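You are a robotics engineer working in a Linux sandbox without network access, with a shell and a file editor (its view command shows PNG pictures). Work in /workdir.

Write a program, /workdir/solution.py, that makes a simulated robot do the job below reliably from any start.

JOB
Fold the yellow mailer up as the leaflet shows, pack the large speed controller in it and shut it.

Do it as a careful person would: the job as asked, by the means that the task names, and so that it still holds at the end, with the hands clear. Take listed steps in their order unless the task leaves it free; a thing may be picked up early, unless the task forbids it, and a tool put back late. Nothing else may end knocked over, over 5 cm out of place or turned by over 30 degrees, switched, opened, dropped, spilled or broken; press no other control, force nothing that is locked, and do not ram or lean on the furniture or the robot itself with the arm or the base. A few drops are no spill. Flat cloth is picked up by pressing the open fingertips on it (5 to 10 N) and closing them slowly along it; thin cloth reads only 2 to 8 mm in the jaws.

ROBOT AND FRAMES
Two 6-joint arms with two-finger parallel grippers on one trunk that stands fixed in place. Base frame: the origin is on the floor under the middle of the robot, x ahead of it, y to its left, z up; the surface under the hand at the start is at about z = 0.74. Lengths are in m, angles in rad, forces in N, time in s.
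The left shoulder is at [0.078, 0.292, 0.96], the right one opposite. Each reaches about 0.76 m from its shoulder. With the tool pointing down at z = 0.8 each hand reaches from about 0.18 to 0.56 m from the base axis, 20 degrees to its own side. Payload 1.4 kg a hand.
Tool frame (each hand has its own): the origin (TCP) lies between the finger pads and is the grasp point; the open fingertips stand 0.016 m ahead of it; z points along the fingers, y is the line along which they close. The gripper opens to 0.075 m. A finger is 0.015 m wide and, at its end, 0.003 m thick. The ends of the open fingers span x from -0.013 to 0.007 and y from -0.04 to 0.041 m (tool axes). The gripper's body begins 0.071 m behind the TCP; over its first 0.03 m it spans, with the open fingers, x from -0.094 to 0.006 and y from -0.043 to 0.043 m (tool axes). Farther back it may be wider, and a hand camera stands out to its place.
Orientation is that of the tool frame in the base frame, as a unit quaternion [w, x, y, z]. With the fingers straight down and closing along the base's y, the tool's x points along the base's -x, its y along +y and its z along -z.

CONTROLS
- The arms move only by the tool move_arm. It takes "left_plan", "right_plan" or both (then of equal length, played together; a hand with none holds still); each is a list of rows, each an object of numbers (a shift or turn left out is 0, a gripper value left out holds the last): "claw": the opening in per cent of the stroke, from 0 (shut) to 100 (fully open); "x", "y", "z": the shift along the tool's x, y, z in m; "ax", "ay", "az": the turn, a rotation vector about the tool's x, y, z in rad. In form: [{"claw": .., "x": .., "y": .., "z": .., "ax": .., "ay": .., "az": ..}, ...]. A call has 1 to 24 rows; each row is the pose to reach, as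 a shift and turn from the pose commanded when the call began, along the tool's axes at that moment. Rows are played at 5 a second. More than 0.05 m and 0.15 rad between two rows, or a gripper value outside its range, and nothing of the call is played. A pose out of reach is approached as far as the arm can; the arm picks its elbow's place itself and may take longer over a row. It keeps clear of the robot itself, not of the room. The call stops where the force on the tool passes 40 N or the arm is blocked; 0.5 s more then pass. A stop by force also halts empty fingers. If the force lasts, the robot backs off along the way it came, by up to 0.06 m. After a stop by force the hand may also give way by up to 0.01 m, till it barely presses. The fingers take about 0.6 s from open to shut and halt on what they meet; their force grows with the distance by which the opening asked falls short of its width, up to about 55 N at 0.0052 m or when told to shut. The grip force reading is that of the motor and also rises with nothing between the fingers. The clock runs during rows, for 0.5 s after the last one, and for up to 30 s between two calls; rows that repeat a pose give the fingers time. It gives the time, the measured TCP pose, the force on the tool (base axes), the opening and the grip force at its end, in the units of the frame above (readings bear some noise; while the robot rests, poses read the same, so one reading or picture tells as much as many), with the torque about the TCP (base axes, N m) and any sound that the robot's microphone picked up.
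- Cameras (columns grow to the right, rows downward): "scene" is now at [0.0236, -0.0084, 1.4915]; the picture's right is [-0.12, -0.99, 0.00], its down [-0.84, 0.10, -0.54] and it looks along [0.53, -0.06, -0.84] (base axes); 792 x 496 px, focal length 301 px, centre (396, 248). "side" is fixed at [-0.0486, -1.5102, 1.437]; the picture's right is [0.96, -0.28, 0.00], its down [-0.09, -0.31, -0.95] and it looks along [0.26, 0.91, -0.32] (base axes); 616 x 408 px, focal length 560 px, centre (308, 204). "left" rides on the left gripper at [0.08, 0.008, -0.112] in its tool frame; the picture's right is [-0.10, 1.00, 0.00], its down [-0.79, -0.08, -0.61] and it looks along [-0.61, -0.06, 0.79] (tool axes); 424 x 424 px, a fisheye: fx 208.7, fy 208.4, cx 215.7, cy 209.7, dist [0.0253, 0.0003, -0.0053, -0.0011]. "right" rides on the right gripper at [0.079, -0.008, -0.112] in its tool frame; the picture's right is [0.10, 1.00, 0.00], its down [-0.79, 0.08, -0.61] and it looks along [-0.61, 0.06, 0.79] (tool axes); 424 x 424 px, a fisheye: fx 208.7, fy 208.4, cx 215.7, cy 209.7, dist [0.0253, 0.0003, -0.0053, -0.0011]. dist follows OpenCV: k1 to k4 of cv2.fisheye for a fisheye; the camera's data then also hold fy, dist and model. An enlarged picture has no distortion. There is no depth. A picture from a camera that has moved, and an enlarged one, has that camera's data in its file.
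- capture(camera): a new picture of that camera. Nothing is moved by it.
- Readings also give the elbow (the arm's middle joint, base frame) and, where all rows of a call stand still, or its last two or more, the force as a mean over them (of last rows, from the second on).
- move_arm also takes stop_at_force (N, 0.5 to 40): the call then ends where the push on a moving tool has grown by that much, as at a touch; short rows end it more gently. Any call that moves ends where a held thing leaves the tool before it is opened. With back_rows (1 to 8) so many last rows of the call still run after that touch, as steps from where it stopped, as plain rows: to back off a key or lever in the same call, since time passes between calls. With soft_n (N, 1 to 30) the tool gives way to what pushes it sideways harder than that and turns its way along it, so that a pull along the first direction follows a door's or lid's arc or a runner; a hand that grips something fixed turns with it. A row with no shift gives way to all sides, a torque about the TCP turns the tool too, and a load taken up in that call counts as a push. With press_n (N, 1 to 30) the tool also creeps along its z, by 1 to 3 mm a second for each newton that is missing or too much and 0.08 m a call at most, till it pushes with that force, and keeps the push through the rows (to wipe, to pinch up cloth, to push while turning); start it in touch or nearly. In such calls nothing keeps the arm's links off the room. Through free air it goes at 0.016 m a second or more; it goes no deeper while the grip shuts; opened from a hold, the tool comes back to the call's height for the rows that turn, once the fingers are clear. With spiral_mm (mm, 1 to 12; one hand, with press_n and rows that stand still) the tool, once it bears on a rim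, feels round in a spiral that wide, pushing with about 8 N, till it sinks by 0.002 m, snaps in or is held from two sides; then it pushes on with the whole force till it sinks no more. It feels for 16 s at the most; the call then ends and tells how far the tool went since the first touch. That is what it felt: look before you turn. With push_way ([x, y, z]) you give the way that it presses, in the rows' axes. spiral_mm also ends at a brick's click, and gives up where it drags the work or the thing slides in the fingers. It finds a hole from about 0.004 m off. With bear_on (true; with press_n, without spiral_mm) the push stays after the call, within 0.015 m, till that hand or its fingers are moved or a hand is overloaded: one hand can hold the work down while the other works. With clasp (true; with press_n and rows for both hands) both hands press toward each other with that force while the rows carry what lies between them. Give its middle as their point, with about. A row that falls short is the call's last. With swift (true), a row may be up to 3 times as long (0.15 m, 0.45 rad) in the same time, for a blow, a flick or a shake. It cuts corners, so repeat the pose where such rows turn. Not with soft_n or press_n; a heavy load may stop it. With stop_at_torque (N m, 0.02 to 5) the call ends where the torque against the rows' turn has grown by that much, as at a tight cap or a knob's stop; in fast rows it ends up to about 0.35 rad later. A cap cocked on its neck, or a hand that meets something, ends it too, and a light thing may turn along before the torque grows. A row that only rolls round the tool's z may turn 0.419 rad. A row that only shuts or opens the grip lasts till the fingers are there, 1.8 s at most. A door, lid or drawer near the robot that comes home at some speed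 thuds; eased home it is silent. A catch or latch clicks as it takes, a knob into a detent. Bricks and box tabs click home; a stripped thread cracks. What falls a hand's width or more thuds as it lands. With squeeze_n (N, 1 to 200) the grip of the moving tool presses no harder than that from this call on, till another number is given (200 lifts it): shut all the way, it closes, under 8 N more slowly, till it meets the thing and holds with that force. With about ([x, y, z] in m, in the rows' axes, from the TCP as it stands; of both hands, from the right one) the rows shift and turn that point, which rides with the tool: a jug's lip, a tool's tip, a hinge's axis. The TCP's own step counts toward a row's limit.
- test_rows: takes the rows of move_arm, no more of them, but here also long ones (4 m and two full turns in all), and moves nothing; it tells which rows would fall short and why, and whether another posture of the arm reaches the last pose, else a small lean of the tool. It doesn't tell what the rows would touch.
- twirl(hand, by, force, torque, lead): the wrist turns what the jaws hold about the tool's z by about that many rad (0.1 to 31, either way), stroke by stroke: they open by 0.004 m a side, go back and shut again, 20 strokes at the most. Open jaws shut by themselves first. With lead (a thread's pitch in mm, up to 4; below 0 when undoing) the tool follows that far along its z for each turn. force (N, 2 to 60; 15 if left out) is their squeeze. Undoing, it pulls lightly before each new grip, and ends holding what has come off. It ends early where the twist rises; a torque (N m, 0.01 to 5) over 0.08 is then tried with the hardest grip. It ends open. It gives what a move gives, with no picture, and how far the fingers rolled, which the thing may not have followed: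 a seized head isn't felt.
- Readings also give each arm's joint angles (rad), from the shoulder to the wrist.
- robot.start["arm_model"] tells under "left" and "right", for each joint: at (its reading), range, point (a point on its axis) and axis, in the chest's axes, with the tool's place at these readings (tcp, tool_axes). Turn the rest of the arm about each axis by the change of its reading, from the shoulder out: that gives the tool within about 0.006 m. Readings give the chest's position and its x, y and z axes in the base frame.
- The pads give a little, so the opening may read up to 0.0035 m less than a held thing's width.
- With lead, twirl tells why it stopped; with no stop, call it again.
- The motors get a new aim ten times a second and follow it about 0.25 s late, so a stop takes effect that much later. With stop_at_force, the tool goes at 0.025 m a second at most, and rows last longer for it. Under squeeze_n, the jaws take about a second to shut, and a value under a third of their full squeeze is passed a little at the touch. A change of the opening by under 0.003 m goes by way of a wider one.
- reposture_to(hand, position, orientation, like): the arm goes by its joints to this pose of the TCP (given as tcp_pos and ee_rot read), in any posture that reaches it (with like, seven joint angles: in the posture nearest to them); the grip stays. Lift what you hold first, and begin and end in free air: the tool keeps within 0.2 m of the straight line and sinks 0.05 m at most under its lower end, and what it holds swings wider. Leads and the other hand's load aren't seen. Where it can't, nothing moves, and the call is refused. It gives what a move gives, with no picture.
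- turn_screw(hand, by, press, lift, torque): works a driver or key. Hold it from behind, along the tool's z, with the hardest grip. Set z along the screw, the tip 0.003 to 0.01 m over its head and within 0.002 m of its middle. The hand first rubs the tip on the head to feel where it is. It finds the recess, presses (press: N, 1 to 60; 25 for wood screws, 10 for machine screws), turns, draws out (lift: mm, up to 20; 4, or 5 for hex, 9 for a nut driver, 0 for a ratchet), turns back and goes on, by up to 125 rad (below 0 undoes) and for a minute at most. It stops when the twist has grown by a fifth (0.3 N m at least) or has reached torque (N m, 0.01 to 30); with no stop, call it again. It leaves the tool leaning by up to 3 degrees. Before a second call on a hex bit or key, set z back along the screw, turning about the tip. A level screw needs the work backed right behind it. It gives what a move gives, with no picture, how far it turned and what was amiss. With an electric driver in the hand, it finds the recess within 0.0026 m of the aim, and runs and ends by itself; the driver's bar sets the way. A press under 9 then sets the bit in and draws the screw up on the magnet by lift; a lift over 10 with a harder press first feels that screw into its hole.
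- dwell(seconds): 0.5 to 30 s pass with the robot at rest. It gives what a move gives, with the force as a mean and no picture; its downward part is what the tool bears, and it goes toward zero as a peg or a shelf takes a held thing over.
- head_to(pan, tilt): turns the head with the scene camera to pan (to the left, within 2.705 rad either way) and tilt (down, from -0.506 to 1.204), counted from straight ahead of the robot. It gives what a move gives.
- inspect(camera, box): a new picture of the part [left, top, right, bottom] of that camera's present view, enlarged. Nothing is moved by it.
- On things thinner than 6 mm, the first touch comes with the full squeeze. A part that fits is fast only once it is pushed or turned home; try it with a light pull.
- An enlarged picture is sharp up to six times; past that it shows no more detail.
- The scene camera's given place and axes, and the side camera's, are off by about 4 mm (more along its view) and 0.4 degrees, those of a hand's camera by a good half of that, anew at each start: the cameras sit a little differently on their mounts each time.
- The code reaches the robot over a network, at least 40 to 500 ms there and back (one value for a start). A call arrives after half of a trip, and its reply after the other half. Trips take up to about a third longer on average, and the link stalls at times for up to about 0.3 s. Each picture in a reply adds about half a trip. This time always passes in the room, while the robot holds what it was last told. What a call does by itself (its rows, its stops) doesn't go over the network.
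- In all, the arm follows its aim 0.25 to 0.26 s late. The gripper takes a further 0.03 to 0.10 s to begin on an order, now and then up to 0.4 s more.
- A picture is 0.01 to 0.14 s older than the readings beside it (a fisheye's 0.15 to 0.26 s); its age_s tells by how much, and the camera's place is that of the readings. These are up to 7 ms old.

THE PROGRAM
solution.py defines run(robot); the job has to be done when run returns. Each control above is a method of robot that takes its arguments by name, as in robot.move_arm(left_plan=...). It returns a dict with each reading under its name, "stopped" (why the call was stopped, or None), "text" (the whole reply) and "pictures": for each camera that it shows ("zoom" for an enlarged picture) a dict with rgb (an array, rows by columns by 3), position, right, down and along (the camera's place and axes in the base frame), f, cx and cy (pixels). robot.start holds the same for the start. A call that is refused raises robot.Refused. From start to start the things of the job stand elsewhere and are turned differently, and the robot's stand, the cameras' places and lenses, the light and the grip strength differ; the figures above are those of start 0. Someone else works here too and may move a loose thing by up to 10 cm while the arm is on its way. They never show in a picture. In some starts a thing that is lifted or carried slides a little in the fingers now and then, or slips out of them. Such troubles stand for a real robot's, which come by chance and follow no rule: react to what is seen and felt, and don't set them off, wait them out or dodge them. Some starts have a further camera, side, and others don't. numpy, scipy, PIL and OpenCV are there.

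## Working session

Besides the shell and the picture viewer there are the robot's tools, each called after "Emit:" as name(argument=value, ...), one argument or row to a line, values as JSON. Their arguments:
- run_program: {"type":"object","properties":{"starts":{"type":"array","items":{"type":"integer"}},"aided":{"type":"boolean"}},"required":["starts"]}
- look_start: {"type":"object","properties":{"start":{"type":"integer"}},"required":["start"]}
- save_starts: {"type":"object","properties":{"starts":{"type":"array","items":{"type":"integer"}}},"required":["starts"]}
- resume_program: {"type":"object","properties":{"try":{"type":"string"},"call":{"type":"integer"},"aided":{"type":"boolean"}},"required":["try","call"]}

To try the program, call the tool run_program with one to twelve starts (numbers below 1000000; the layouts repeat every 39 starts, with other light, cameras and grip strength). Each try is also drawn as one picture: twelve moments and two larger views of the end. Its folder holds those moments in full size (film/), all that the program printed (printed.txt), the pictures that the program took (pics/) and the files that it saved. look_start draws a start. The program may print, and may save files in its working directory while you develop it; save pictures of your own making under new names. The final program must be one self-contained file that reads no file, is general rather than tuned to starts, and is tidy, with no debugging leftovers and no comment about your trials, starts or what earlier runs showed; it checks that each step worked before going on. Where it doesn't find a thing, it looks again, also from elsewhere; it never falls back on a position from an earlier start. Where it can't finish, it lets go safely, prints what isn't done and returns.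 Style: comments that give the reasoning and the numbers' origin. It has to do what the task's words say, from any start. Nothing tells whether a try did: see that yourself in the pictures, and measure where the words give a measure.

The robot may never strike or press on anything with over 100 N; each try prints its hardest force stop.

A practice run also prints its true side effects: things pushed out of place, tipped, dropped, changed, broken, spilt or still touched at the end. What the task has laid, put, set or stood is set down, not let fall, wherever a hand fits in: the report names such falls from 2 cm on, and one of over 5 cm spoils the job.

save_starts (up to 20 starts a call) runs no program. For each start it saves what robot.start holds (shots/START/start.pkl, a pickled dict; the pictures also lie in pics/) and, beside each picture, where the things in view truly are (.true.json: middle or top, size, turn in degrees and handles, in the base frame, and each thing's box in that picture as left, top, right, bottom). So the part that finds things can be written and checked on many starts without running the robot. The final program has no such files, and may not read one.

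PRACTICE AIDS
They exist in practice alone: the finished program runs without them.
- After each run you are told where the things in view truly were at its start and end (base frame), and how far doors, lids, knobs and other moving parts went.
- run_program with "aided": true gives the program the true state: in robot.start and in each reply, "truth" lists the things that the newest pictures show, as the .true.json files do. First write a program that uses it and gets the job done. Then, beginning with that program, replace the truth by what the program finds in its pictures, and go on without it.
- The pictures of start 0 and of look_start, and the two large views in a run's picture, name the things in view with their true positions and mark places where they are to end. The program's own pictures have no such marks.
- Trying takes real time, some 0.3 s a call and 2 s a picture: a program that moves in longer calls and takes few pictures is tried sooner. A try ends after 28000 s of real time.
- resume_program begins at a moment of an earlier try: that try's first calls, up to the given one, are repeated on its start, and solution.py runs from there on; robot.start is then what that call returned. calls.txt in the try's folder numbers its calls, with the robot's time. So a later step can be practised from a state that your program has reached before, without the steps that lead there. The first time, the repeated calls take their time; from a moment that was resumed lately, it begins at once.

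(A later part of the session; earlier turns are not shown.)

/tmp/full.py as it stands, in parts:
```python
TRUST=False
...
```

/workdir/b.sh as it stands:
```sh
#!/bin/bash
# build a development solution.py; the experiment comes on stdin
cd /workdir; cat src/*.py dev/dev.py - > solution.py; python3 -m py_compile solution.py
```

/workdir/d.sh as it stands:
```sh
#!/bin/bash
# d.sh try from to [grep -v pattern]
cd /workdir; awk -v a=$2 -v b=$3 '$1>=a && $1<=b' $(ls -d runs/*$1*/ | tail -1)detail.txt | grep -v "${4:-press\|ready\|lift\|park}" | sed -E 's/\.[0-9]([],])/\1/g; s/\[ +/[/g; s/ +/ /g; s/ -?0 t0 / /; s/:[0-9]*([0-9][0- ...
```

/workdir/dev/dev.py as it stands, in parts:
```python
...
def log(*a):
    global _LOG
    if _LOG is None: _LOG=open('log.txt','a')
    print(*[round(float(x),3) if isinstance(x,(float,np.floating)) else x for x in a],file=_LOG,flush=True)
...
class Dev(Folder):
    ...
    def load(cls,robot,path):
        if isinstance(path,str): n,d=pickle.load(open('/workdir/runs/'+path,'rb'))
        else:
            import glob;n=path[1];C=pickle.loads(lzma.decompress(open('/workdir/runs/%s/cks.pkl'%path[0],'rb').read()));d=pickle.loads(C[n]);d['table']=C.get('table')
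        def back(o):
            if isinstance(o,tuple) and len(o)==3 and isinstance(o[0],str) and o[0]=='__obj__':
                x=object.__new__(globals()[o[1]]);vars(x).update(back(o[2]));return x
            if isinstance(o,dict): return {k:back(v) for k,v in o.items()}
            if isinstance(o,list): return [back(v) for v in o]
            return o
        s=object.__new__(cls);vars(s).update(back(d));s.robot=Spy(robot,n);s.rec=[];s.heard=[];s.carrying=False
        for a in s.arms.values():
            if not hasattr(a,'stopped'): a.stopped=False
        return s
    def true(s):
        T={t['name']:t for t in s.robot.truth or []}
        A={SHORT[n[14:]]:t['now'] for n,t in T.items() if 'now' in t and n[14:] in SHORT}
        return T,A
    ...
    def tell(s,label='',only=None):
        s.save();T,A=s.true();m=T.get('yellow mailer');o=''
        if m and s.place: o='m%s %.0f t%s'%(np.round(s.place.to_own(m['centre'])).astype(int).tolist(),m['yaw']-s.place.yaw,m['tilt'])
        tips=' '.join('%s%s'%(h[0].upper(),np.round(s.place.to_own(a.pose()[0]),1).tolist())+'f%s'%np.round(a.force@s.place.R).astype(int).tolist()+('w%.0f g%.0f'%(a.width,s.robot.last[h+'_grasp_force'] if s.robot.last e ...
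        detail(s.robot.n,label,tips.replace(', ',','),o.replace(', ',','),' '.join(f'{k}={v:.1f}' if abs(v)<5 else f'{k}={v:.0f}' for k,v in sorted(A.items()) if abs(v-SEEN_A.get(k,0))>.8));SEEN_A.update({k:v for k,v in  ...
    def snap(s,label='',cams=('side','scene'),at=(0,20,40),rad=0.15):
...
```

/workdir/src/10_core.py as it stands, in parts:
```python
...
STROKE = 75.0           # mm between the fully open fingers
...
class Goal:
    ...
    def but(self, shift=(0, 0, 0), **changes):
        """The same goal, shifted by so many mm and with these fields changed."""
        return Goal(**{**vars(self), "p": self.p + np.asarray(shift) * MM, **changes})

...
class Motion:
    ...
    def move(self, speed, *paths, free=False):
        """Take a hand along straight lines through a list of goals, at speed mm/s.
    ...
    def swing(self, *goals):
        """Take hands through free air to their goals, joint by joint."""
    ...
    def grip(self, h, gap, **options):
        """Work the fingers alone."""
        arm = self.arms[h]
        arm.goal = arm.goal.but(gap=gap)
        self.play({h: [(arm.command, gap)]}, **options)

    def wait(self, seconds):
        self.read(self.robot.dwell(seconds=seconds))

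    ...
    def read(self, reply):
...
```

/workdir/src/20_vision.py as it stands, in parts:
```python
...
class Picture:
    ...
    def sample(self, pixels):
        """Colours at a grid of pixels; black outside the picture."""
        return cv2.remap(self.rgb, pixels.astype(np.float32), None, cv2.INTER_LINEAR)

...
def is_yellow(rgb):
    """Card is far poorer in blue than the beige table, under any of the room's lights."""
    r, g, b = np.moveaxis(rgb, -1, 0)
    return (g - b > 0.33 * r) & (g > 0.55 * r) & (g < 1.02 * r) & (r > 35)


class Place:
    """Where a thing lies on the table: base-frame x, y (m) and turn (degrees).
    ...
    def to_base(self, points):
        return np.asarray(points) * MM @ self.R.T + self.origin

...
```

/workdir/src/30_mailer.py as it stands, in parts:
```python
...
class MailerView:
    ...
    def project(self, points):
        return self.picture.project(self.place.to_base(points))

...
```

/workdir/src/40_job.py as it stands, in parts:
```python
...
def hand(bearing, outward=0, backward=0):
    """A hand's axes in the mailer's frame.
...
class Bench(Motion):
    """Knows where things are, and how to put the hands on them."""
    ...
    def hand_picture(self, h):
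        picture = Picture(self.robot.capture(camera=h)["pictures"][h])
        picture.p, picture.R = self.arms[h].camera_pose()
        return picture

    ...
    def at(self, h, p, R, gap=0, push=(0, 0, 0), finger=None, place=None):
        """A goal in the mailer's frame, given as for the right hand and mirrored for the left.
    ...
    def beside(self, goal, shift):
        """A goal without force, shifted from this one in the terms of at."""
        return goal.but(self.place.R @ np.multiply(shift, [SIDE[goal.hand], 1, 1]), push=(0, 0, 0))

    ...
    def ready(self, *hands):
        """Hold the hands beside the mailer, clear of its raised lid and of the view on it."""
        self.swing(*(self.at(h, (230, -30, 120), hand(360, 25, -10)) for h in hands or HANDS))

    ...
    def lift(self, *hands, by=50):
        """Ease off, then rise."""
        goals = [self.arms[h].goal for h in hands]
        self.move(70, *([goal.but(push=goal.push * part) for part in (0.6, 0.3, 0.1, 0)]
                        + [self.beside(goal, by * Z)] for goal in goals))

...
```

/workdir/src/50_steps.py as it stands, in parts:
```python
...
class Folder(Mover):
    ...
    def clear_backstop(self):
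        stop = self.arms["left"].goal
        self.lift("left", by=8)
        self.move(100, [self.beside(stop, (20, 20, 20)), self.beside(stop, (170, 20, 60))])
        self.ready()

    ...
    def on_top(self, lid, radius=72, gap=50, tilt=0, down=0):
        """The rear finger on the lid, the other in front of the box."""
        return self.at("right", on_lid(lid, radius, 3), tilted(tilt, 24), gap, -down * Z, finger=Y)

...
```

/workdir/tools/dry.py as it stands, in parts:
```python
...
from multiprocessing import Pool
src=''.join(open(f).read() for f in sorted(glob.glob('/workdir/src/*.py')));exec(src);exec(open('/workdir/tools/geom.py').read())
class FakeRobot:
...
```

```bash
cd /workdir && cat src/20_vision.py
```

```text
# ---------------------------------------------------------------- pictures

class Picture:
    """A picture with its camera: place p, axes R (columns right, down, along) and lens."""

    def __init__(self, data):
        self.rgb = np.asarray(data["rgb"], np.float32)
        self.p = np.array(data["position"], float)
        self.R = rot(rotvec(np.column_stack([data["right"], data["down"], data["along"]])))
        self.focal = np.array([data["f"], data.get("fy", data["f"])])
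        self.centre = np.array([data["cx"], data["cy"]]) - 0.5     # pixel centres are whole
        self.dist = data["dist"] if data.get("model") == "fisheye" else None
        self.size = np.array(self.rgb.shape[1::-1])

    def project(self, points, nudge=None):
        """Pixels of base-frame points; nudge shifts and turns the camera first."""
        p, R = (self.p, self.R) if nudge is None else (self.p + nudge[:3], rot(nudge[3:]) @ self.R)
        local = (np.asarray(points) - p) @ R
        across, depth = local[..., :2], local[..., 2:]
        if self.dist is None:
            return self.centre + self.focal * across / np.maximum(depth, 1e-3)
        radius = np.linalg.norm(across, axis=-1, keepdims=True) + 1e-12
        angle = np.arctan2(radius, depth)
        bent = angle * np.polyval([*self.dist[::-1], 1], np.minimum(angle, 1.4) ** 2)
        return self.centre + self.focal * across * bent / radius

    def sample(self, pixels):
        """Colours at a grid of pixels; black outside the picture."""
        return cv2.remap(self.rgb, pixels.astype(np.float32), None, cv2.INTER_LINEAR)

    @cache
    def shades(self, step):
        """Every step-th pixel: nil off the card, and from 0.5 for black to 1.5 for lit card."""
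        rgb = cv2.blur(self.rgb, (step | 1,) * 2)[::step, ::step]
        red = rgb[..., 0] * is_yellow(rgb)
        return (red > 0) * (0.5 + red / (np.percentile(red, 98) + 1))

    def nudge(self, nudge):
        self.p, self.R = self.p + nudge[:3], rot(nudge[3:]) @ self.R


def is_yellow(rgb):
    """Card is far poorer in blue than the beige table, under any of the room's lights."""
    r, g, b = np.moveaxis(rgb, -1, 0)
    return (g - b > 0.33 * r) & (g > 0.55 * r) & (g < 1.02 * r) & (r > 35)


class Place:
    """Where a thing lies on the table: base-frame x, y (m) and turn (degrees).

    Points in the thing's own frame are in mm, with z up from the table.
    """

    def __init__(self, x, y, yaw=0):
        self.x, self.y, self.yaw = x, y, wrap(yaw)
        self.origin, self.R = np.array([x, y, TABLE]), turn(Z, yaw)

    def to_base(self, points):
        return np.asarray(points) * MM @ self.R.T + self.origin

    def to_own(self, points):
        return (np.asarray(points) - self.origin) @ self.R / MM

    def near(self, other, mm, degrees):
        return (np.linalg.norm(self.origin - other.origin) < mm * MM
                and abs(wrap(self.yaw - other.yaw)) <= degrees)


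MIDDLE = Place(0.4, 0)      # of the part of the table that the hands reach


def top_view(picture, around, reach, cell):
    """The table from above, reach mm each way; rows run along the base's x, columns its y."""
    steps = np.arange(-(reach // cell), reach // cell + 1) * cell * MM
    grid = around.origin + steps[:, None, None] * X + steps[:, None] * Y
    return picture.sample(picture.project(grid)), grid


def cast(eye, points):
    """Where the rays from eye through these points meet the table."""
    return eye + (points - eye) * (TABLE - eye[2]) / (points - eye)[:, 2:]


def silhouette(eye, parts, around, reach, cell):
    """What convex parts (base-frame corners) hide of the table from eye, as in top_view."""
    half = int(reach // cell)
    mask = np.zeros((2 * half + 1,) * 2, np.uint8)
    for corners in parts:
        cells = (cast(eye, corners) - around.origin)[:, 1::-1] / (cell * MM) + half
        cv2.fillConvexPoly(mask, cv2.convexHull(np.int32(cells * 16)), 1, shift=4)
    return mask


def grow(mask, cells):
    return cv2.dilate(np.uint8(mask), cv2.getStructuringElement(cv2.MORPH_ELLIPSE,
                                                                (2 * int(cells) + 1,) * 2))


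def match_silhouette(picture, coloured, parts, around, yaws, reach, cell):
    """Slide and turn a thing over the table till it best covers the pixels of its colour.

    Gives the share of its silhouette that matches, and its place.
    """
    turned = {yaw: [Place(around.x, around.y, yaw).to_base(part) for part in parts] for yaw in yaws}
    corners = np.vstack([np.vstack(parts) for parts in turned.values()])
    size = np.abs(cast(picture.p, corners) - around.origin).max() / MM + 5 * cell
    view, grid = top_view(picture, around, reach + size, cell)
    wanted, half = np.float32(coloured(view)), int(size // cell)
    matches = []
    for yaw in yaws:
        shape = silhouette(picture.p, turned[yaw], around, size, cell)
        # The colour counts for a match inside the silhouette, and against it just outside.
        pattern = 2 * np.float32(shape) - grow(shape, 4)
        _, score, _, (col, row) = cv2.minMaxLoc(cv2.matchTemplate(wanted, pattern, cv2.TM_CCORR))
        matches.append((score / shape.sum(), Place(*grid[row + half, col + half, :2], yaw)))
    return max(matches, key=lambda match: match[0])


# ---------------------------------------------------------------- the flat blank

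# The mailer's frame: origin on the table under the middle of its floor, x toward its right
# wall, y toward the lid, z up; in mm.  Half of the outline, measured on an enlarged picture.
CARD = 3.0
HALF_OUTLINE = [
    (0, -93.7), (5.3, -95), (9.3, -99), (10.7, -104.4), (80, -104.4), (80, -102.8),
    (102.5, -100.8), (126.9, -86.9), (126.9, -58.7), (123.2, -55), (80, -55), (80, -51.5),
    (83.3, -51.5), (89, -52.9), (136.3, -52.9), (136.3, -48.6), (143.1, -48.6), (193.7, -45.7),
    (193.7, -10.5), (196.2, -8.5), (196.2, 8.5), (193.7, 10.5), (193.7, 45.7), (143.1, 48.6),
    (136.3, 48.6), (136.3, 52.9), (89, 52.9), (83.3, 51.5), (80, 51.5), (80, 55), (123.2, 55),
    (126.9, 58.7), (126.9, 86.9), (102.5, 100.8), (80, 102.8), (80, 104.4), (72.4, 104.4),
    (72.4, 108), (80, 109), (87, 112.3), (94, 117.6), (101.5, 125.8), (109.3, 136.9),
    (115.8, 149.3), (115.8, 182.5), (72.4, 198), (72.4, 204.3), (67.3, 204.3), (67.3, 229.5),
    (65.5, 238), (60.7, 245.3), (53.8, 249.9), (45.2, 251.5)]
OUTLINE = np.array(HALF_OUTLINE + [(-x, y) for x, y in HALF_OUTLINE[:0:-1]], np.float32)


def outline_samples():
    """Points on the flat blank's upper edge that border on open table, and their normals."""
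    points, normals = [], []
    for a, b in zip(OUTLINE, np.roll(OUTLINE, -1, axis=0)):
        length, along = np.linalg.norm(b - a), unit(b - a)
        out = np.array([along[1], -along[0]])
        for s in np.linspace(2.5, length - 2.5, int(length / 3)) if length > 6 else ():
            p = a + s * along
            on_tab = abs(p[0]) > 190 and abs(p[1]) < 13
            if not on_tab and all(cv2.pointPolygonTest(OUTLINE, tuple(p + out * d), False) < 0
                                  for d in (1, 3, 6, 9)):
                points.append([*p, CARD])
                normals.append([*out, 0])
    return np.array(points), np.array(normals)


RIM_POINTS, RIM_NORMALS = outline_samples()


def find_rim(picture, place, reach):
    """Look across the expected outline, reach pixels each way, for yellow giving way to table.

    Gives which samples were found, their pixels and the directions looked along.
    """
    pixels = picture.project(place.to_base(RIM_POINTS))
    along = picture.project(place.to_base(RIM_POINTS + 0.1 * np.cross(Z, RIM_NORMALS))) - pixels
    out = unit(np.column_stack([-along[:, 1], along[:, 0]]))
    steps = np.arange(-reach - 4, reach + 4.1, 0.5)
    r, g, b = np.moveaxis(picture.sample(pixels[:, None] + steps[:, None] * out[:, None]), -1, 0)
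    beige = (r[:, -1] > 60) & (g[:, -1] - b[:, -1] < 0.3 * r[:, -1])
    if beige.sum() < 10:
        return np.zeros(len(pixels), bool), pixels, out
    # This mix of green and blue is nil on the table and on anything dark.
    yellow = g - np.median(g[beige, -1] / (b[beige, -1] + 1)) * b
    share = yellow / (r + 8)
    drop = -gaussian_filter1d(yellow, 2, axis=1, order=1)
    fits = ((np.roll(share, 7, 1) > 0.22) & (np.roll(share, -7, 1) < 0.15)
            & (np.roll(r, -7, 1) > 0.5 * np.roll(r, 7, 1)))
    at = 8 + (drop * fits)[:, 8:-8].argmax(axis=1)
    rows = np.arange(len(at))
    before, peak, after = (drop[rows, at + i] for i in (-1, 0, 1))
    found = fits[rows, at] & (peak > 1.5) & (peak >= before) & (peak >= after)
    fine = np.clip(0.5 * (before - after) / (before - 2 * peak + after - 1e-9), -1, 1)
    return found, pixels + (steps[at] + 0.5 * fine)[:, None] * out, out


def fit_camera(picture, place, reaches):
    """Correct a hand camera's pose from the flat blank; gives how many samples agree."""
    points = place.to_base(RIM_POINTS)
    for reach in reaches:
        found, pixels, out = find_rim(picture, place, reach)

        def misses(nudge):
            off = np.sum((picture.project(points, nudge) - pixels) * out, axis=1)[found]
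            return np.r_[off, nudge * reach * [5, 5, 5, 1, 1, 1]]
        fit = least_squares(misses, np.zeros(6), loss="cauchy", f_scale=reach / 8)
        picture.nudge(fit.x)
    return int(np.sum(np.abs(fit.fun[:-6]) < 0.7))


def fit_blank(picture, place, reaches, free_camera=False):
    """Refine the flat blank's place in a scene picture; gives it and the share that agrees.

    With free_camera, the blank's known size and shape also correct the camera's pose, within
    its stated error of 4 mm and 0.4 degrees.
    """
    doubt = np.repeat([5 * MM, 0.007], 3) * free_camera
    given = picture.p, picture.R
    x = np.r_[place.x, place.y, place.yaw, np.zeros(6)]
    for reach in reaches:
        found, pixels, out = find_rim(picture, place, reach)
        picture.p, picture.R = given

        def misses(x):
            seen = picture.project(Place(*x[:3]).to_base(RIM_POINTS), x[3:] * doubt)
            return np.r_[np.sum((seen - pixels) * out, axis=1)[found], np.tile(x[3:] * 0.1, 25)]
        fit = least_squares(misses, x, loss="cauchy", f_scale=max(reach / 8, 0.5), x_scale="jac")
        x, place = fit.x, Place(*fit.x[:3])
        picture.nudge(x[3:] * doubt)
    return place, np.sum(np.abs(fit.fun[:-150]) < 1) / len(found)
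```

```bash
cd /workdir && ls runs/083_start9/see_03* runs/083_start16/see_04*; python3 tools/t_see.py -v runs/083_start9/see_0311.pkl runs/083_start16/see_0450.pkl
```

```text
runs/083_start16/see_0415.pkl
runs/083_start16/see_0450.pkl
runs/083_start16/see_0482.pkl
runs/083_start9/see_0311.pkl
runs/083_start9/see_0328.pkl
runs/083_start9/see_0346.pkl
083_9/311 0.93 rT:70/86 F=87 B=86 rI=80 rbe=88
083_16/450 0.73 rT:85/79 rfe:85/89 lfe:86/89 rI:96/100 F=82 B=93 lid=46 flap=46 lbe=85 rbe=86
2 pictures
```

View /workdir/view/a.png

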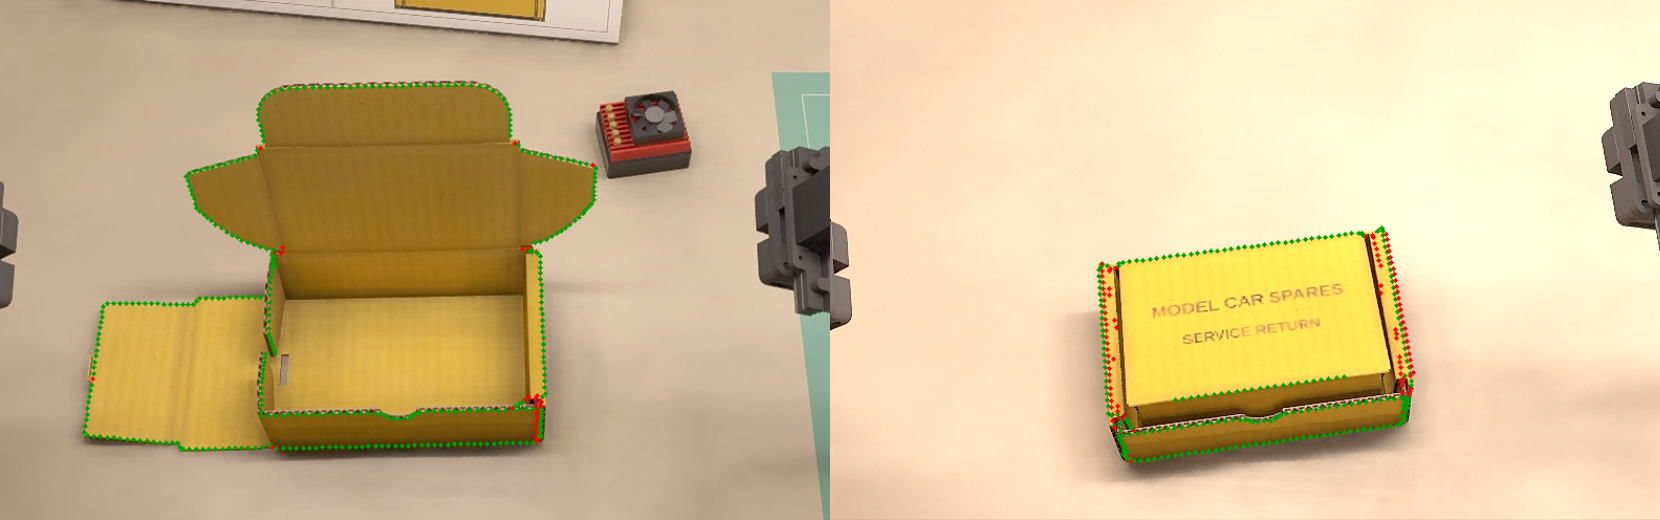

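```bash
cd /workdir && cat > /tmp/lst.py <<'E'
import glob,pickle
from multiprocessing import Pool
def one(f):
    try: d=pickle.load(open(f,'rb'))
    except Exception as e: return None
    ch=d['choices']
    if not ch or not ch[0]: return None
    k=list(ch[0][0])
    T,A=d['truth']
    if 'outer' in k[0]:
        s=k[0][0]
        return f[5:],s,[A.get(s+x) for x in 'OTI']
if __name__=='__main__':
    for r in Pool().map(one,sorted(glob.glob('runs/*/see_*.pkl'))):
        if r: print(*r)
E
python3 /tmp/lst.py; nproc; du -sh runs; df -h . | tail -1
```

```text
070_start12/see_0291.pkl r [51.8, 39.8, 65.5]
070_start12/see_0308.pkl r [51.9, 39.8, 67.2]
070_start12/see_0325.pkl r [51.9, 39.7, 67.6]
072_start12/see_0299.pkl r [89.5, 83.8, None]
072_start12/see_0329.pkl l [89.5, 84.6, None]
083_start16/see_0293.pkl r [89.6, 76.5, 102.5]
083_start16/see_0329.pkl l [89.5, 84.4, None]
083_start9/see_0311.pkl r [89.4, 86.2, None]
083_start9/see_0328.pkl r [89.4, 89.0, 90.2]
083_start9/see_0346.pkl r [89.4, 91.5, None]
2
1.4G	runs
/dev/vda        252G  3.0G   79G   4% /
```

```bash
cd /workdir && cat > /tmp/hv.py <<'E'
import sys,glob,pickle,lzma
exec(''.join(open(f).read() for f in sorted(glob.glob('/workdir/src/*.py'))))
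ims=[]
for f in sys.argv[1:]:
    d=pickle.load(open(f,'rb'));p=object.__new__(Picture);vars(p).update(d['pic']);p.rgb=np.float32(p.rgb)
    C=pickle.loads(lzma.decompress(open(f[:f.rindex('/')]+'/cks.pkl','rb').read()));n=int(f[-8:-4])
    c=pickle.loads(C[max(k for k in C if k!='table' and k<=n)]);pl=c['place'][2];place=Place(pl['x'],pl['y'],pl['yaw'])
    px=p.project(place.to_base([(72, y, 66) for y in range(-45, 21, 3)]))
    y=is_yellow(p.sample(px[None]))[0];print(y.sum(),p.sample(px[None])[0][::4].round())
    im=cv2.resize(np.uint8(p.rgb[...,::-1]),None,fx=2,fy=2)
    for q,v in zip(px,y): cv2.circle(im,tuple(np.int32(q*2+.5)),1,(0,0,255) if v else (255,0,0),-1)
    ims.append(im[150:650,100:750])
cv2.imwrite('/workdir/view/a.png',np.hstack(ims))
E
python3 /tmp/hv.py runs/083_start16/hand_0452.pkl runs/083_start16/hand_0484.pkl
```

```text
9 [[235. 187.  75.]
 [237. 191.  97.]
 [222. 194. 114.]
 [206. 197. 149.]
 [121. 112.  94.]
 [ 90.  95.  95.]]
0 [[195. 186. 153.]
 [215. 209. 175.]
 [241. 225. 162.]
 [206. 201. 163.]
 [110. 119. 108.]
 [ 71.  77.  81.]]
```

View /workdir/view/a.png

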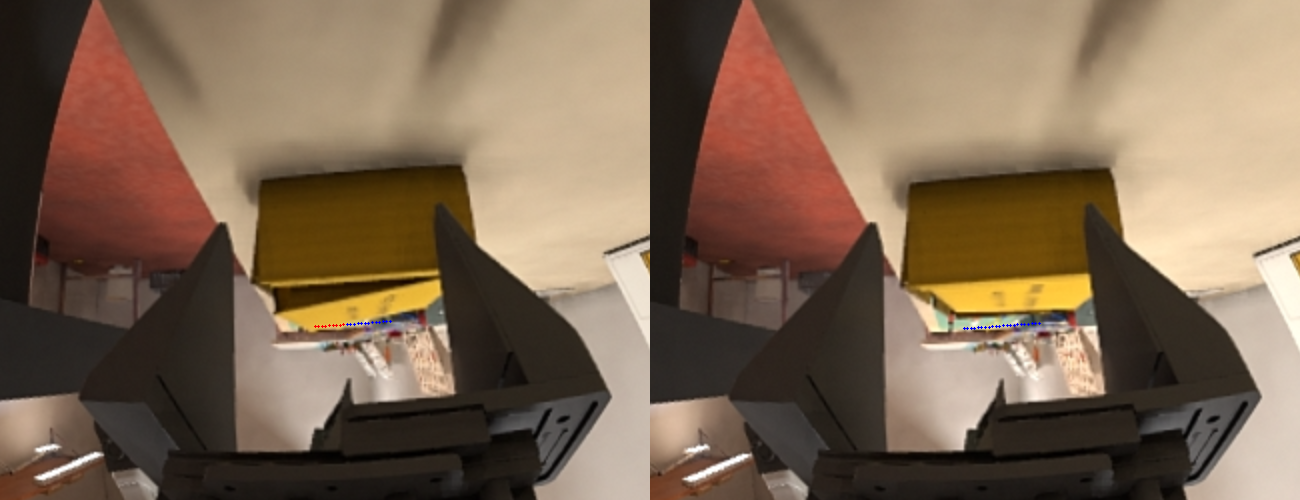

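```bash
cd /workdir && cat > /tmp/hold.py <<'E'
RESUME=("083_start16",439);TRUST=False
def watch(j,n=3):
    j.swing(j.at("left", (135, -15, 45), hand(360, 40), STROKE));o=[]
    for i in range(n):
        p=Bench.hand_picture(j,"left");zs=np.arange(50,100,.5)
        y=is_yellow(p.sample(p.project(j.place.to_base([(72,-38,z) for z in zs]))[None]))[0]
        o.append((round(j.robot.clock),float(zs[np.argmin(y)]),j.true()[1].get('lid'),j.true()[1].get('B'),j.true()[1].get('F')));j.wait(15)
    log('watch',o);j.ready('left')
def release(j):
    j.lift("right", by=40)
    j.move(120, j.beside(j.arms["right"].goal, (130, -30, 10)))
    j.clear_backstop()
def experiment(j):
    j.wait(HOLD);release(j);watch(j,4)
HOLD=20
E
./b.sh < /tmp/hold.py
```

```text
(no output)
```

Emit:
resume_program(
  try="083_start16",
  call=439,
  aided=true,
)

```text
start 16: the program ran to its end; ended at 1091 s after 18 calls; force stops 0; side effects: none; picture: runs/084_start16/film.png
truly, at the start (base frame, m): yellow mailer middle [0.453, 0.212, 0.741], turned -103.0 degrees; large speed controller middle [0.568, -0.142, 0.758], turned -18.0 degrees; yellow mailer inside top [0.457, 0.212, 0.743], turned -103.0 degrees; red lead middle [0.365, -0.415, 0.743]; red plug middle [0.362, -0.301, 0.746], turned 0.0 degrees; yellow mailer front wall middle [0.378, 0.23, 0.741], turned to 0.0 degrees (shut 90.0, open 0.0); orange lead middle [0.42, -0.415, 0.743]; red plug middle [0.362, -0.529, 0.746], turned 180.0 degrees; yellow mailer right front ear middle [0.355, 0.131, 0.741], turned to -0.0 degrees (shut 90.0, open 0.0); orange plug middle [0.417, -0.299, 0.746], turned 0.0 degrees; yellow mailer left front ear middle [0.402, 0.33, 0.741], turned to -0.0 degrees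 (shut 90.0, open 0.0); orange plug middle [0.417, -0.531, 0.746], turned 180.0 degrees; blue lead middle [0.475, -0.415, 0.743]; blue plug middle [0.472, -0.299, 0.746], turned 0.0 degrees; yellow mailer right outer wall middle [0.428, 0.105, 0.741], turned to -0.0 degrees (shut 90.0, open 0.0); yellow mailer left outer wall middle [0.478, 0.32, 0.741], turned to -0.0 degrees (shut 90.0, open 0.0)
truly, at the end (base frame, m): yellow mailer middle [0.4, 0.059, 0.741], turned -82.0 degrees; large speed controller middle [0.411, 0.058, 0.761], turned 8.0 degrees; yellow mailer inside top [0.404, 0.06, 0.743], turned -82.0 degrees; orange plug middle [0.417, -0.299, 0.746], turned 0.0 degrees; yellow mailer left wall top middle [0.388, 0.139, 0.795], turned to 84.7 degrees (shut 90.0, open 0.0); yellow mailer right wall top middle [0.412, -0.02, 0.795], turned to 79.3 degrees (shut 90.0, open 0.0); red plug middle [0.362, -0.301, 0.746], turned 0.0 degrees; blue plug middle [0.472, -0.299, 0.746], turned 0.0 degrees; yellow mailer left outer wall middle [0.388, 0.142, 0.768], turned to 89.5 degrees (shut 90.0, open 0.0); yellow mailer left front ear middle [0.356, 0.134, 0.769], turned to 89.4 degrees (shut 90.0, open 0.0); yellow mailer right outer wall middle [0.412, -0.023, 0.768], turned to 89.6 degrees (shut 90.0, open 0.0); yellow mailer right front ear middle [0.38, -0.025, 0.769], turned to 89.4 degrees (shut 90.0, open 0.0); yellow mailer left lid wing middle [0.388, 0.129, 0.78], turned to 93.1 degrees (shut 90.0, open 0.0); yellow mailer left inner wall middle [0.389, 0.135, 0.769], turned to 94.5 degrees (shut 90.0, open 0.0); yellow mailer right lid wing middle [0.409, -0.011, 0.78], turned to 93.1 degrees (shut 90.0, open 0.0); yellow mailer right inner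 wall middle [0.411, -0.016, 0.77], turned to 99.8 degrees (shut 90.0, open 0.0)
truly, parts that move: yellow mailer front wall turns from 90 (shut) to 0 (open) degrees: 0 at the start, 0 to 141 on the way, 83.2 at the end; yellow mailer right front ear turns from 90 (shut) to 0 (open) degrees: -0 at the start, -13.4 to 148.2 on the way, 89.4 at the end; yellow mailer left front ear turns from 90 (shut) to 0 (open) degrees: -0 at the start, -13.4 to 150.8 on the way, 89.4 at the end; yellow mailer right outer wall turns from 90 (shut) to 0 (open) degrees: -0 at the start, -0.8 to 90.5 on the way, 89.6 at the end; yellow mailer left outer wall turns from 90 (shut) to 0 (open) degrees: -0 at the start, -0.2 to 90.5 on the way, 89.5 at the end; yellow mailer left wall top turns from 90 (shut) to 0 (open) degrees: -0 at the start, -0 to 99.4 on the way, 84.7 at the end; yellow mailer left inner wall turns from 90 (shut) to 0 (open) degrees: -0 at the start, -0 to 99.9 on the way, 94.5 at the end; yellow mailer back wall turns from 90 (shut) to 0 (open) degrees: -0 at the start, -0 to 150.7 on the way, 91.4 at the end
```

```bash
cd /workdir; cat $(ls -d runs/*/ | tail -1)log.txt; ./d.sh 084 0 999 xx
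```

```text
watch [(1026, 64.5, 83.1, 91.4, 83.2), (1041, 63.5, 83.1, 91.4, 83.2), (1057, 63.5, 83.1, 91.4, 83.2), (1073, 64.0, 83.1, 91.4, 83.2)]
DONE
441 lift075 lag[4 3 2] L[-11,58,2]f[1,1,12] R[-11,-47,101]f[0,-1,-2]w70 m[-4,-6,1] B=91 F=83 flap=88 lI=94 lO=90 lT=85 lbe=89 lfe=89 lid=91 lw=93 rT=79 rbe=90 rw=93
442 release036 lag[-2 2 3] R[112,-79,113]f[-2,4,0]w70 m[-4,-6,1] flap=94 lid=83 rfe=89
443 lift075 lag[-2 1 -3] L[-10,54,10]f[0,4,-3] m[-3,-7,1] 
444 clear_backstop733 lag[0 0 0] L[-177,74,64]f[2,-5,1] m[-3,-7,1] rI=100 rO=90
445 ready062 lag[-1 -1 0] lag[0 3 5] L[-230,-30,120]f[0,3,1] R[229,-26,124]f[-1,4,0] m[-3,-7,1] 
448 watch028 lag[0 -1 0] L[-134,-15,45]f[0,-4,1]w75 m[-3,-7,1] 
457 ready062 lag[0 0 0] L[-230,-29,120]f[0,3,1] R[232,-28,124]f[0,2,1] m[-3,-7,1] 
```

```bash
cd /workdir && for d in runs/07[3-9]* runs/08[0-2]*; do [ -f $d/detail.txt ] && echo $d $(grep -c tuck $d/detail.txt); done; ./d.sh 079 0 999 | grep -A14 -m1 "tuck" | cut -c1-150;  ./d.sh 079 0 999 | tail -12 | cut -c1-150;  ./d.sh 083_start16 396 415 | cut -c1-150
```

```text
runs/073_start12 0
runs/074_start12 0
runs/075_start12 0
runs/076_start12 58
runs/077_start12 20
runs/078_start12 22
runs/079_start12 22
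runs/080_start12 0
runs/081_start12 11
runs/082_start0 0
runs/082_start16 0
runs/082_start23 0
runs/082_start9 0
411 tuck764 lag[0 2 1] m[-5,0,1] flap=45
412 tuck765 lag[-1 1 5] R[-16,65,198]f[-6,6,3]w48 m[-5,0,1] 
413 tuck766 lag[-2 0 1] R[-16,64,194]f[0,0,1]w48 m[-5,0,1] 
414 tuck766 lag[0 -2 -1] R[-15,62,192]f[2,-3,0]w48 m[-5,0,1] 
415 tuck766 lag[0 0 0] R[-15,63,193]f[-2,0,-1]w48 m[-5,0,1] 
416 tuck770 lag[1 2 5] R[-14,58,193]f[-1,3,1]w48 m[-5,0,1] lid=1.3
417 tuck770 lag[0 -2 1] R[-14,37,182]f[-4,4,3]w47 m[-5,0,1] B=88 flap=57 lid=7
418 tuck770 lag[1 2 0] R[-14,19,168]f[-4,4,2]w46 m[-5,0,1] B=92 flap=61 lid=14
419 tuck770 lag[1 3 5] R[-14,12,160]f[-3,3,4]w46 m[-5,0,1] flap=73 lid=18
420 tuck770 lag[1 1 7] R[-13,-2,142]f[-3,1,4]w45 m[-5,0,1] flap=84 lid=29
421 tuck777 lag[0 -1 6] R[-14,-17,124]f[-3,1,4]w40 m[-5,-2,1] -1 t0 flap=99 lid=39
422 tuck777 lag[-1 -3 1] R[-15,-27,107]f[0,-4,5]w30 g1 m[-5,-2,1] -1 t0 flap=113 lid=49
423 tuck777 lag[-1 1 3] R[-16,-30,94]f[-1,-3,5]w29 m[-5,-2,1] -1 t0 flap=123 lid=54
424 tuck780 lag[-1 5 10] R[-16,-32,75]f[0,-3,4]w29 g2 m[-5,-2,1] -1 t0 flap=128 lid=65
425 tuck780 lag[-1 3 5] R[-16,-33,71]f[-1,-3,5]w29 g3 m[-5,-2,1] -1 t0 flap=124 lid=70
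422 tuck777 lag[-1 -3 1] R[-15,-27,107]f[0,-4,5]w30 g1 m[-5,-2,1] -1 t0 flap=113 lid=49
423 tuck777 lag[-1 1 3] R[-16,-30,94]f[-1,-3,5]w29 m[-5,-2,1] -1 t0 flap=123 lid=54
424 tuck780 lag[-1 5 10] R[-16,-32,75]f[0,-3,4]w29 g2 m[-5,-2,1] -1 t0 flap=128 lid=65
425 tuck780 lag[-1 3 5] R[-16,-33,71]f[-1,-3,5]w29 g3 m[-5,-2,1] -1 t0 flap=124 lid=70
426 tuck786 lag[0 -5 -3] R[-14,-37,70]f[0,-1,0]w28 g3 m[-5,-2,1] -1 t0 flap=112 lid=72
427 tuck786 lag[4 -3 -5] R[-10,-38,71]f[4,-4,1]w33 m[-5,-2,1] -1 t0 flap=102 lid=74
428 tuck786 lag[6 -2 -6] R[-9,-42,75]f[3,-5,1]w50 m[-5,-2,1] -1 t0 
429 tuck786 lag[5 6 0] R[-9,-45,59]f[4,-4,10]w70 m[-5,-2,1] -1 t0 F=89 flap=88 lid=91
432 tuck790 lag[-4 -3 1] R[-29,-98,42]f[0,-1,2] m[-5,-2,1] -1 t0 
433 tuck791 lag[-1 -7 0] R[-26,-59,42]f[3,-6,2] m[-5,-2,1] -1 t0 
434 tuck792 lag[-3 2 4] R[87,-87,93]f[-3,3,-1] m[-5,-2,1] -1 t0 
436 clear_backstop707 lag[-1 0 -1] L[-178,74,64]f[3,-6,0] m[-5,-4,1] 
397 plant_backstop725 lag[2 0 0] L[-176,81,64]f[2,-6,2] m[-4,-3,1] 
398 plant_backstop726 lag[0 -2 -2] L[-8,60,9]f[1,4,-2] m[-4,-4,1] 1 t0 
399 plant_backstop727 lag[1 0 0] L[-7,61,11]f[-1,-4,0] m[-4,-4,1] 1 t0 
400 plant_backstop728 lag[-2 0 -3] L[-9,62,2]f[-1,0,11] m[-4,-4,1] 1 t0 
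401 step748 lag[-1 0 1] R[84,57,202]f[2,-5,-2]w50 m[-4,-4,1] 1 t0 
402 step749 lag[1 0 -3] R[-13,56,158]f[2,-1,1]w50 m[-4,-4,1] 1 t0 
403 step750 lag[0 0 -1] R[-15,56,160]f[0,-2,-2]w5 g1 m[-4,-3,1] 1 t0 flap=4.5 lid=2.5
404 step754 lag[-1 0 1] R[-15,60,156]f[1,-2,3]w4 g3 m[-2,-4,2] 2 t0 flap=84 lid=-4.3
406 step756 lag[0 2 4] R[-15,58,163]f[-1,0,-3]w12 m[-3,-3,1] 2 t0 flap=45 lid=-1.0
408 step758 lag[-1 3 8] R[-16,12,215]f[-2,3,0]w25 m[-3,-3,1] 2 t0 
409 step759 lag[0 2 5] R[115,-18,212]f[-3,4,0]w25 m[-3,-3,1] 2 t0 
411 clear_backstop733 lag[1 0 1] L[-177,81,66]f[3,-5,1] m[-3,-3,1] 2 t0 
```

```bash
cd /workdir && cat >> /tmp/hold.py <<'E'
def experiment(j):
    g=j.on_top(92, 68, 70, -8, 10)
    for f,d in ((3,12),(6,16),(8,18)):
        j.move(30,g.but(push=j.place.R@np.array([0,f,-d])));j.wait(1);j.tell('w')
    j.snap('lean')
    j.wait(15);j.move(30,g);release(j);watch(j,2)
E
./b.sh < /tmp/hold.py
```

```text
(no output)
```

Emit:
resume_program(
  try="083_start16",
  call=439,
  aided=true,
)

```text
start 16: the program ran to its end; ended at 1066 s after 24 calls; force stops 0; side effects: none; picture: runs/085_start16/film.png
truly, at the start (base frame, m): yellow mailer middle [0.453, 0.212, 0.741], turned -103.0 degrees; large speed controller middle [0.568, -0.142, 0.758], turned -18.0 degrees; yellow mailer inside top [0.457, 0.212, 0.743], turned -103.0 degrees; red lead middle [0.365, -0.415, 0.743]; red plug middle [0.362, -0.301, 0.746], turned 0.0 degrees; yellow mailer front wall middle [0.378, 0.23, 0.741], turned to 0.0 degrees (shut 90.0, open 0.0); orange lead middle [0.42, -0.415, 0.743]; red plug middle [0.362, -0.529, 0.746], turned 180.0 degrees; yellow mailer right front ear middle [0.355, 0.131, 0.741], turned to -0.0 degrees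 (shut 90.0, open 0.0); orange plug middle [0.417, -0.299, 0.746], turned 0.0 degrees; yellow mailer left front ear middle [0.402, 0.33, 0.741], turned to -0.0 degrees (shut 90.0, open 0.0); orange plug middle [0.417, -0.531, 0.746], turned 180.0 degrees; blue lead middle [0.475, -0.415, 0.743]; blue plug middle [0.472, -0.299, 0.746], turned 0.0 degrees; yellow mailer right outer wall middle [0.428, 0.105, 0.741], turned to -0.0 degrees (shut 90.0, open 0.0); yellow mailer left outer wall middle [0.478, 0.32, 0.741], turned to -0.0 degrees (shut 90.0, open 0.0)
truly, at the end (base frame, m): yellow mailer middle [0.4, 0.059, 0.741], turned -81.0 degrees; orange plug middle [0.417, -0.299, 0.746], turned 0.0 degrees; yellow mailer left wall top middle [0.388, 0.139, 0.795], turned to 84.7 degrees (shut 90.0, open 0.0); yellow mailer right wall top middle [0.412, -0.02, 0.795], turned to 79.4 degrees (shut 90.0, open 0.0); red plug middle [0.362, -0.301, 0.746], turned 0.0 degrees; blue plug middle [0.472, -0.299, 0.746], turned 0.0 degrees; yellow mailer left outer wall middle [0.387, 0.142, 0.768], turned to 89.5 degrees (shut 90.0, open 0.0); yellow mailer left front ear middle [0.356, 0.134, 0.769], turned to 89.4 degrees (shut 90.0, open 0.0); yellow mailer right outer wall middle [0.413, -0.023, 0.768], turned to 89.5 degrees (shut 90.0, open 0.0); yellow mailer right front ear middle [0.38, -0.025, 0.769], turned to 89.4 degrees (shut 90.0, open 0.0); yellow mailer left lid wing middle [0.389, 0.129, 0.783], turned to 93.1 degrees (shut 90.0, open 0.0); yellow mailer right lid wing middle [0.41, -0.011, 0.783], turned to 93.1 degrees (shut 90.0, open 0.0); yellow mailer left inner wall middle [0.388, 0.135, 0.769], turned to 94.5 degrees (shut 90.0, open 0.0);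 yellow mailer right inner wall middle [0.412, -0.016, 0.77], turned to 99.7 degrees (shut 90.0, open 0.0); yellow mailer lid middle [0.403, 0.06, 0.801], turned to 82.5 degrees (shut 90.0, open 0.0); yellow mailer tuck flap middle [0.352, 0.052, 0.786], turned to 92.7 degrees (shut 90.0, open 0.0)
truly, parts that move: yellow mailer front wall turns from 90 (shut) to 0 (open) degrees: 0 at the start, 0 to 83.2 on the way, 83.2 at the end; yellow mailer right front ear turns from 90 (shut) to 0 (open) degrees: -0 at the start, -0 to 89.4 on the way, 89.4 at the end; yellow mailer left front ear turns from 90 (shut) to 0 (open) degrees: -0 at the start, -0 to 89.4 on the way, 89.4 at the end; yellow mailer right outer wall turns from 90 (shut) to 0 (open) degrees: -0 at the start, -0 to 89.6 on the way, 89.5 at the end; yellow mailer left outer wall turns from 90 (shut) to 0 (open) degrees: -0 at the start, -0 to 89.5 on the way, 89.5 at the end; yellow mailer back wall turns from 90 (shut) to 0 (open) degrees: 91.4 at the start, 89.4 to 91.4 on the way, 89.5 at the end; yellow mailer tuck flap turns from 90 (shut) to 0 (open) degrees: 88.1 at the start, 85.8 to 92.7 on the way, 92.7 at the end; yellow mailer lid turns from 90 (shut) to 0 (open) degrees: 91.2 at the start, 82.5 to 93.3 on the way, 82.5 at the end
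```

```bash
cd /workdir; cat $(ls -d runs/*/ | tail -1)log.txt; ./d.sh 085 0 999 xx
```

```text
watch [(1032, 69.5, 82.5, 89.5, 83.2), (1048, 70.0, 82.5, 89.5, 83.2)]
DONE
440 experiment044 lag[4 3 0] L[-11,58,2]f[1,1,11] R[-11,-47,60]f[0,-4,14]w70 m[-4,-6,1] B=91 F=83 flap=88 lI=94 lO=90 lT=85 lid=91 lw=93 rI=100 rO=90 rT=79 rfe=89 rw=93
441 w R[-11,-47,60]f[0,-5,14]w70 m[-4,-6,1] 
442 experiment044 lag[4 5 0] R[-11,-46,59]f[2,-7,16]w69 m[-4,-6,1] B=90 flap=86 lid=93
443 w R[-11,-45,59]f[1,-8,16]w69 m[-4,-6,1] 
444 experiment044 lag[4 5 0] R[-10,-45,59]f[0,-9,18]w69 m[-4,-6,1] 
445 w R[-10,-45,59]f[1,-10,17]w69 m[-4,-6,1] 
448 snap lean R[-10,-45,59]f[1,-10,17]w69 m[-4,-6,1] lfe=89
450 experiment046 lag[2 6 0] R[-13,-45,60]f[1,-1,13]w69 m[-4,-6,1] 
451 lift075 lag[2 3 1] R[-12,-48,101]f[1,-1,-3]w70 m[-4,-6,1] flap=93 lid=82
452 release036 lag[0 3 3] R[114,-78,113]f[-2,4,0]w70 m[-4,-6,1] 
453 lift075 lag[-2 2 -2] L[-9,55,11]f[1,4,-2] m[-3,-7,1] 1 t0 
454 clear_backstop733 lag[0 1 0] L[-178,75,65]f[1,-2,1] m[-3,-7,1] 1 t0 
455 ready062 lag[-1 0 0] lag[0 3 3] L[-230,-29,120]f[-1,3,1] R[229,-27,122]f[-1,4,0] m[-3,-7,1] 1 t0 
458 watch028 lag[-1 0 0] L[-135,-15,44]f[-2,-3,1]w75 m[-3,-7,1] 1 t0 
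463 ready062 lag[0 -1 1] L[-229,-31,120]f[0,4,0] R[231,-28,123]f[0,3,0] m[-3,-7,1] 1 t0 
```

```bash
cd /workdir && cat >> /tmp/hold.py <<'E'
def experiment(j):
    g=j.on_top(92, 68, 70, -8, 10)
    for t in (1,1,1,1,20,20):
        j.move(30,g);j.wait(t);j.lift('right',by=30);j.wait(2);j.grip('right',70);log(t,j.robot.clock,j.true()[1])
E
./b.sh < /tmp/hold.py
```

```text
(no output)
```

Emit:
resume_program(
  try="083_start16",
  call=439,
  aided=true,
)

```text
start 16: the program ran to its end; ended at 1083 s after 30 calls; force stops 0; side effects: return box back is still touched; picture: runs/086_start16/film.png
truly, at the start (base frame, m): yellow mailer middle [0.453, 0.212, 0.741], turned -103.0 degrees; large speed controller middle [0.568, -0.142, 0.758], turned -18.0 degrees; yellow mailer inside top [0.457, 0.212, 0.743], turned -103.0 degrees; red lead middle [0.365, -0.415, 0.743]; red plug middle [0.362, -0.301, 0.746], turned 0.0 degrees; yellow mailer front wall middle [0.378, 0.23, 0.741], turned to 0.0 degrees (shut 90.0, open 0.0); orange lead middle [0.42, -0.415, 0.743]; red plug middle [0.362, -0.529, 0.746], turned 180.0 degrees; yellow mailer right front ear middle [0.355, 0.131, 0.741], turned to -0.0 degrees (shut 90.0, open 0.0); orange plug middle [0.417, -0.299, 0.746], turned 0.0 degrees; yellow mailer left front ear middle [0.402, 0.33, 0.741], turned to -0.0 degrees (shut 90.0, open 0.0); orange plug middle [0.417, -0.531, 0.746], turned 180.0 degrees; blue lead middle [0.475, -0.415, 0.743]; blue plug middle [0.472, -0.299, 0.746], turned 0.0 degrees; yellow mailer right outer wall middle [0.428, 0.105, 0.741], turned to -0.0 degrees (shut 90.0, open 0.0); yellow mailer left outer wall middle [0.478, 0.32, 0.741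], turned to -0.0 degrees (shut 90.0, open 0.0)
truly, at the end (base frame, m): yellow mailer middle [0.401, 0.059, 0.741], turned -82.0 degrees; yellow mailer back wall middle [0.452, 0.067, 0.768], turned to 91.4 degrees (shut 90.0, open 0.0); yellow mailer lid middle [0.402, 0.059, 0.799], turned to 83.0 degrees (shut 90.0, open 0.0); yellow mailer tuck flap middle [0.352, 0.052, 0.781], turned to 93.8 degrees (shut 90.0, open 0.0); yellow mailer front wall middle [0.347, 0.052, 0.767], turned to 83.1 degrees (shut 90.0, open 0.0); yellow mailer left inner wall middle [0.391, 0.135, 0.769], turned to 94.5 degrees (shut 90.0, open 0.0); yellow mailer left lid wing middle [0.389, 0.129, 0.78], turned to 93.1 degrees (shut 90.0, open 0.0); yellow mailer left outer wall middle [0.39, 0.142, 0.768], turned to 89.5 degrees (shut 90.0, open 0.0); yellow mailer left wall top middle [0.39, 0.139, 0.795], turned to 84.7 degrees (shut 90.0, open 0.0); yellow mailer right wall top middle [0.413, -0.02, 0.795], turned to 79.3 degrees (shut 90.0, open 0.0); yellow mailer right lid wing middle [0.409, -0.011, 0.78], turned to 93.0 degrees (shut 90.0, open 0.0); yellow mailer right inner wall middle [0.412, -0.016, 0.77], turned to 99.8 degrees (shut 90.0, open 0.0); yellow mailer right front ear middle [0.381, -0.025, 0.769], turned to 89.4 degrees (shut 90.0, open 0.0); yellow mailer right outer wall middle [0.413, -0.023, 0.768], turned to 89.6 degrees (shut 90.0, open 0.0); red plug middle [0.362, -0.301, 0.746], turned 0.0 degrees; mailer leaflet middle [0.833, 0.135, 0.873], turned -95.0 degrees
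truly, parts that move: yellow mailer front wall turns from 90 (shut) to 0 (open) degrees: 0 at the start, 0 to 83.2 on the way, 83.1 at the end; yellow mailer right front ear turns from 90 (shut) to 0 (open) degrees: -0 at the start, -0 to 89.4 on the way, 89.4 at the end; yellow mailer left front ear turns from 90 (shut) to 0 (open) degrees: -0 at the start, -0 to -0 on the way, -0 at the end; yellow mailer right outer wall turns from 90 (shut) to 0 (open) degrees: -0 at the start, -0 to 89.6 on the way, 89.6 at the end; yellow mailer left outer wall turns from 90 (shut) to 0 (open) degrees: -0 at the start, -0 to 89.5 on the way, 89.5 at the end; yellow mailer back wall turns from 90 (shut) to 0 (open) degrees: 91.4 at the start, 91.4 to 91.4 on the way, 91.4 at the end; yellow mailer tuck flap turns from 90 (shut) to 0 (open) degrees: 88.1 at the start, 88.1 to 95.2 on the way, 93.8 at the end; yellow mailer lid turns from 90 (shut) to 0 (open) degrees: 91.2 at the start, 80.2 to 91.3 on the way, 83 at the end
```

```bash
cd /workdir; cat $(ls -d runs/*/ | tail -1)log.txt | sed -E "s/'[lr][OTIw]': [0-9.]+,? ?//g; s/'[lr][fb]e': [0-9.]+,? ?//g"
```

```text
1 995.3 {'B': 91.4, 'lid': 80.9, 'flap': 94.9, 'F': 83.2, }
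1 1005.1 {'B': 91.4, 'flap': 95.2, 'lid': 80.2, 'F': 83.2, }
1 1015.0 {'B': 91.4, 'lid': 82.9, 'flap': 93.9, 'F': 83.2, }
1 1024.8 {'B': 91.4, 'lid': 82.9, 'flap': 93.8, 'F': 83.1, }
20 1053.7 {'B': 91.4, 'lid': 82.9, 'flap': 93.8, 'F': 83.1, }
20 1082.5 {'B': 91.4, 'lid': 83.0, 'flap': 93.8, 'F': 83.1, }
DONE
```

```bash
cd /workdir && ls runs/083_start16/pics | wc -l; ls runs/083_start16/pics | tail -30 | tr '\n' ' '; sed -n '428,431p' runs/083_start16/calls.txt | cut -c1-150;  ls runs/086_start16/pics | tr '\n' ' '
```

```text
176
423_zoom.json 423_zoom.png 425_right.json 425_right.png 446_zoom.json 446_zoom.png 447_zoom.json 447_zoom.png 465_zoom.json 465_zoom.png 466_zoom.json 466_zoom.png 467_zoom.json 467_zoom.png 501_zoom.json 501_zoom.png 502_zoom.json 502_zoom.png 503_zoom.json 503_zoom.png 505_left.json 505_left.png 534_zoom.json 534_zoom.png 535_zoom.json 535_zoom.png 537_zoom.json 537_zoom.png 539_left.json 539_left.png 428 965.1 s move_arm
429 967.3 s move_arm
430 969.3 s move_arm
431 971.6 s move_armls: cannot access 'runs/086_start16/pics': No such file or directory
```

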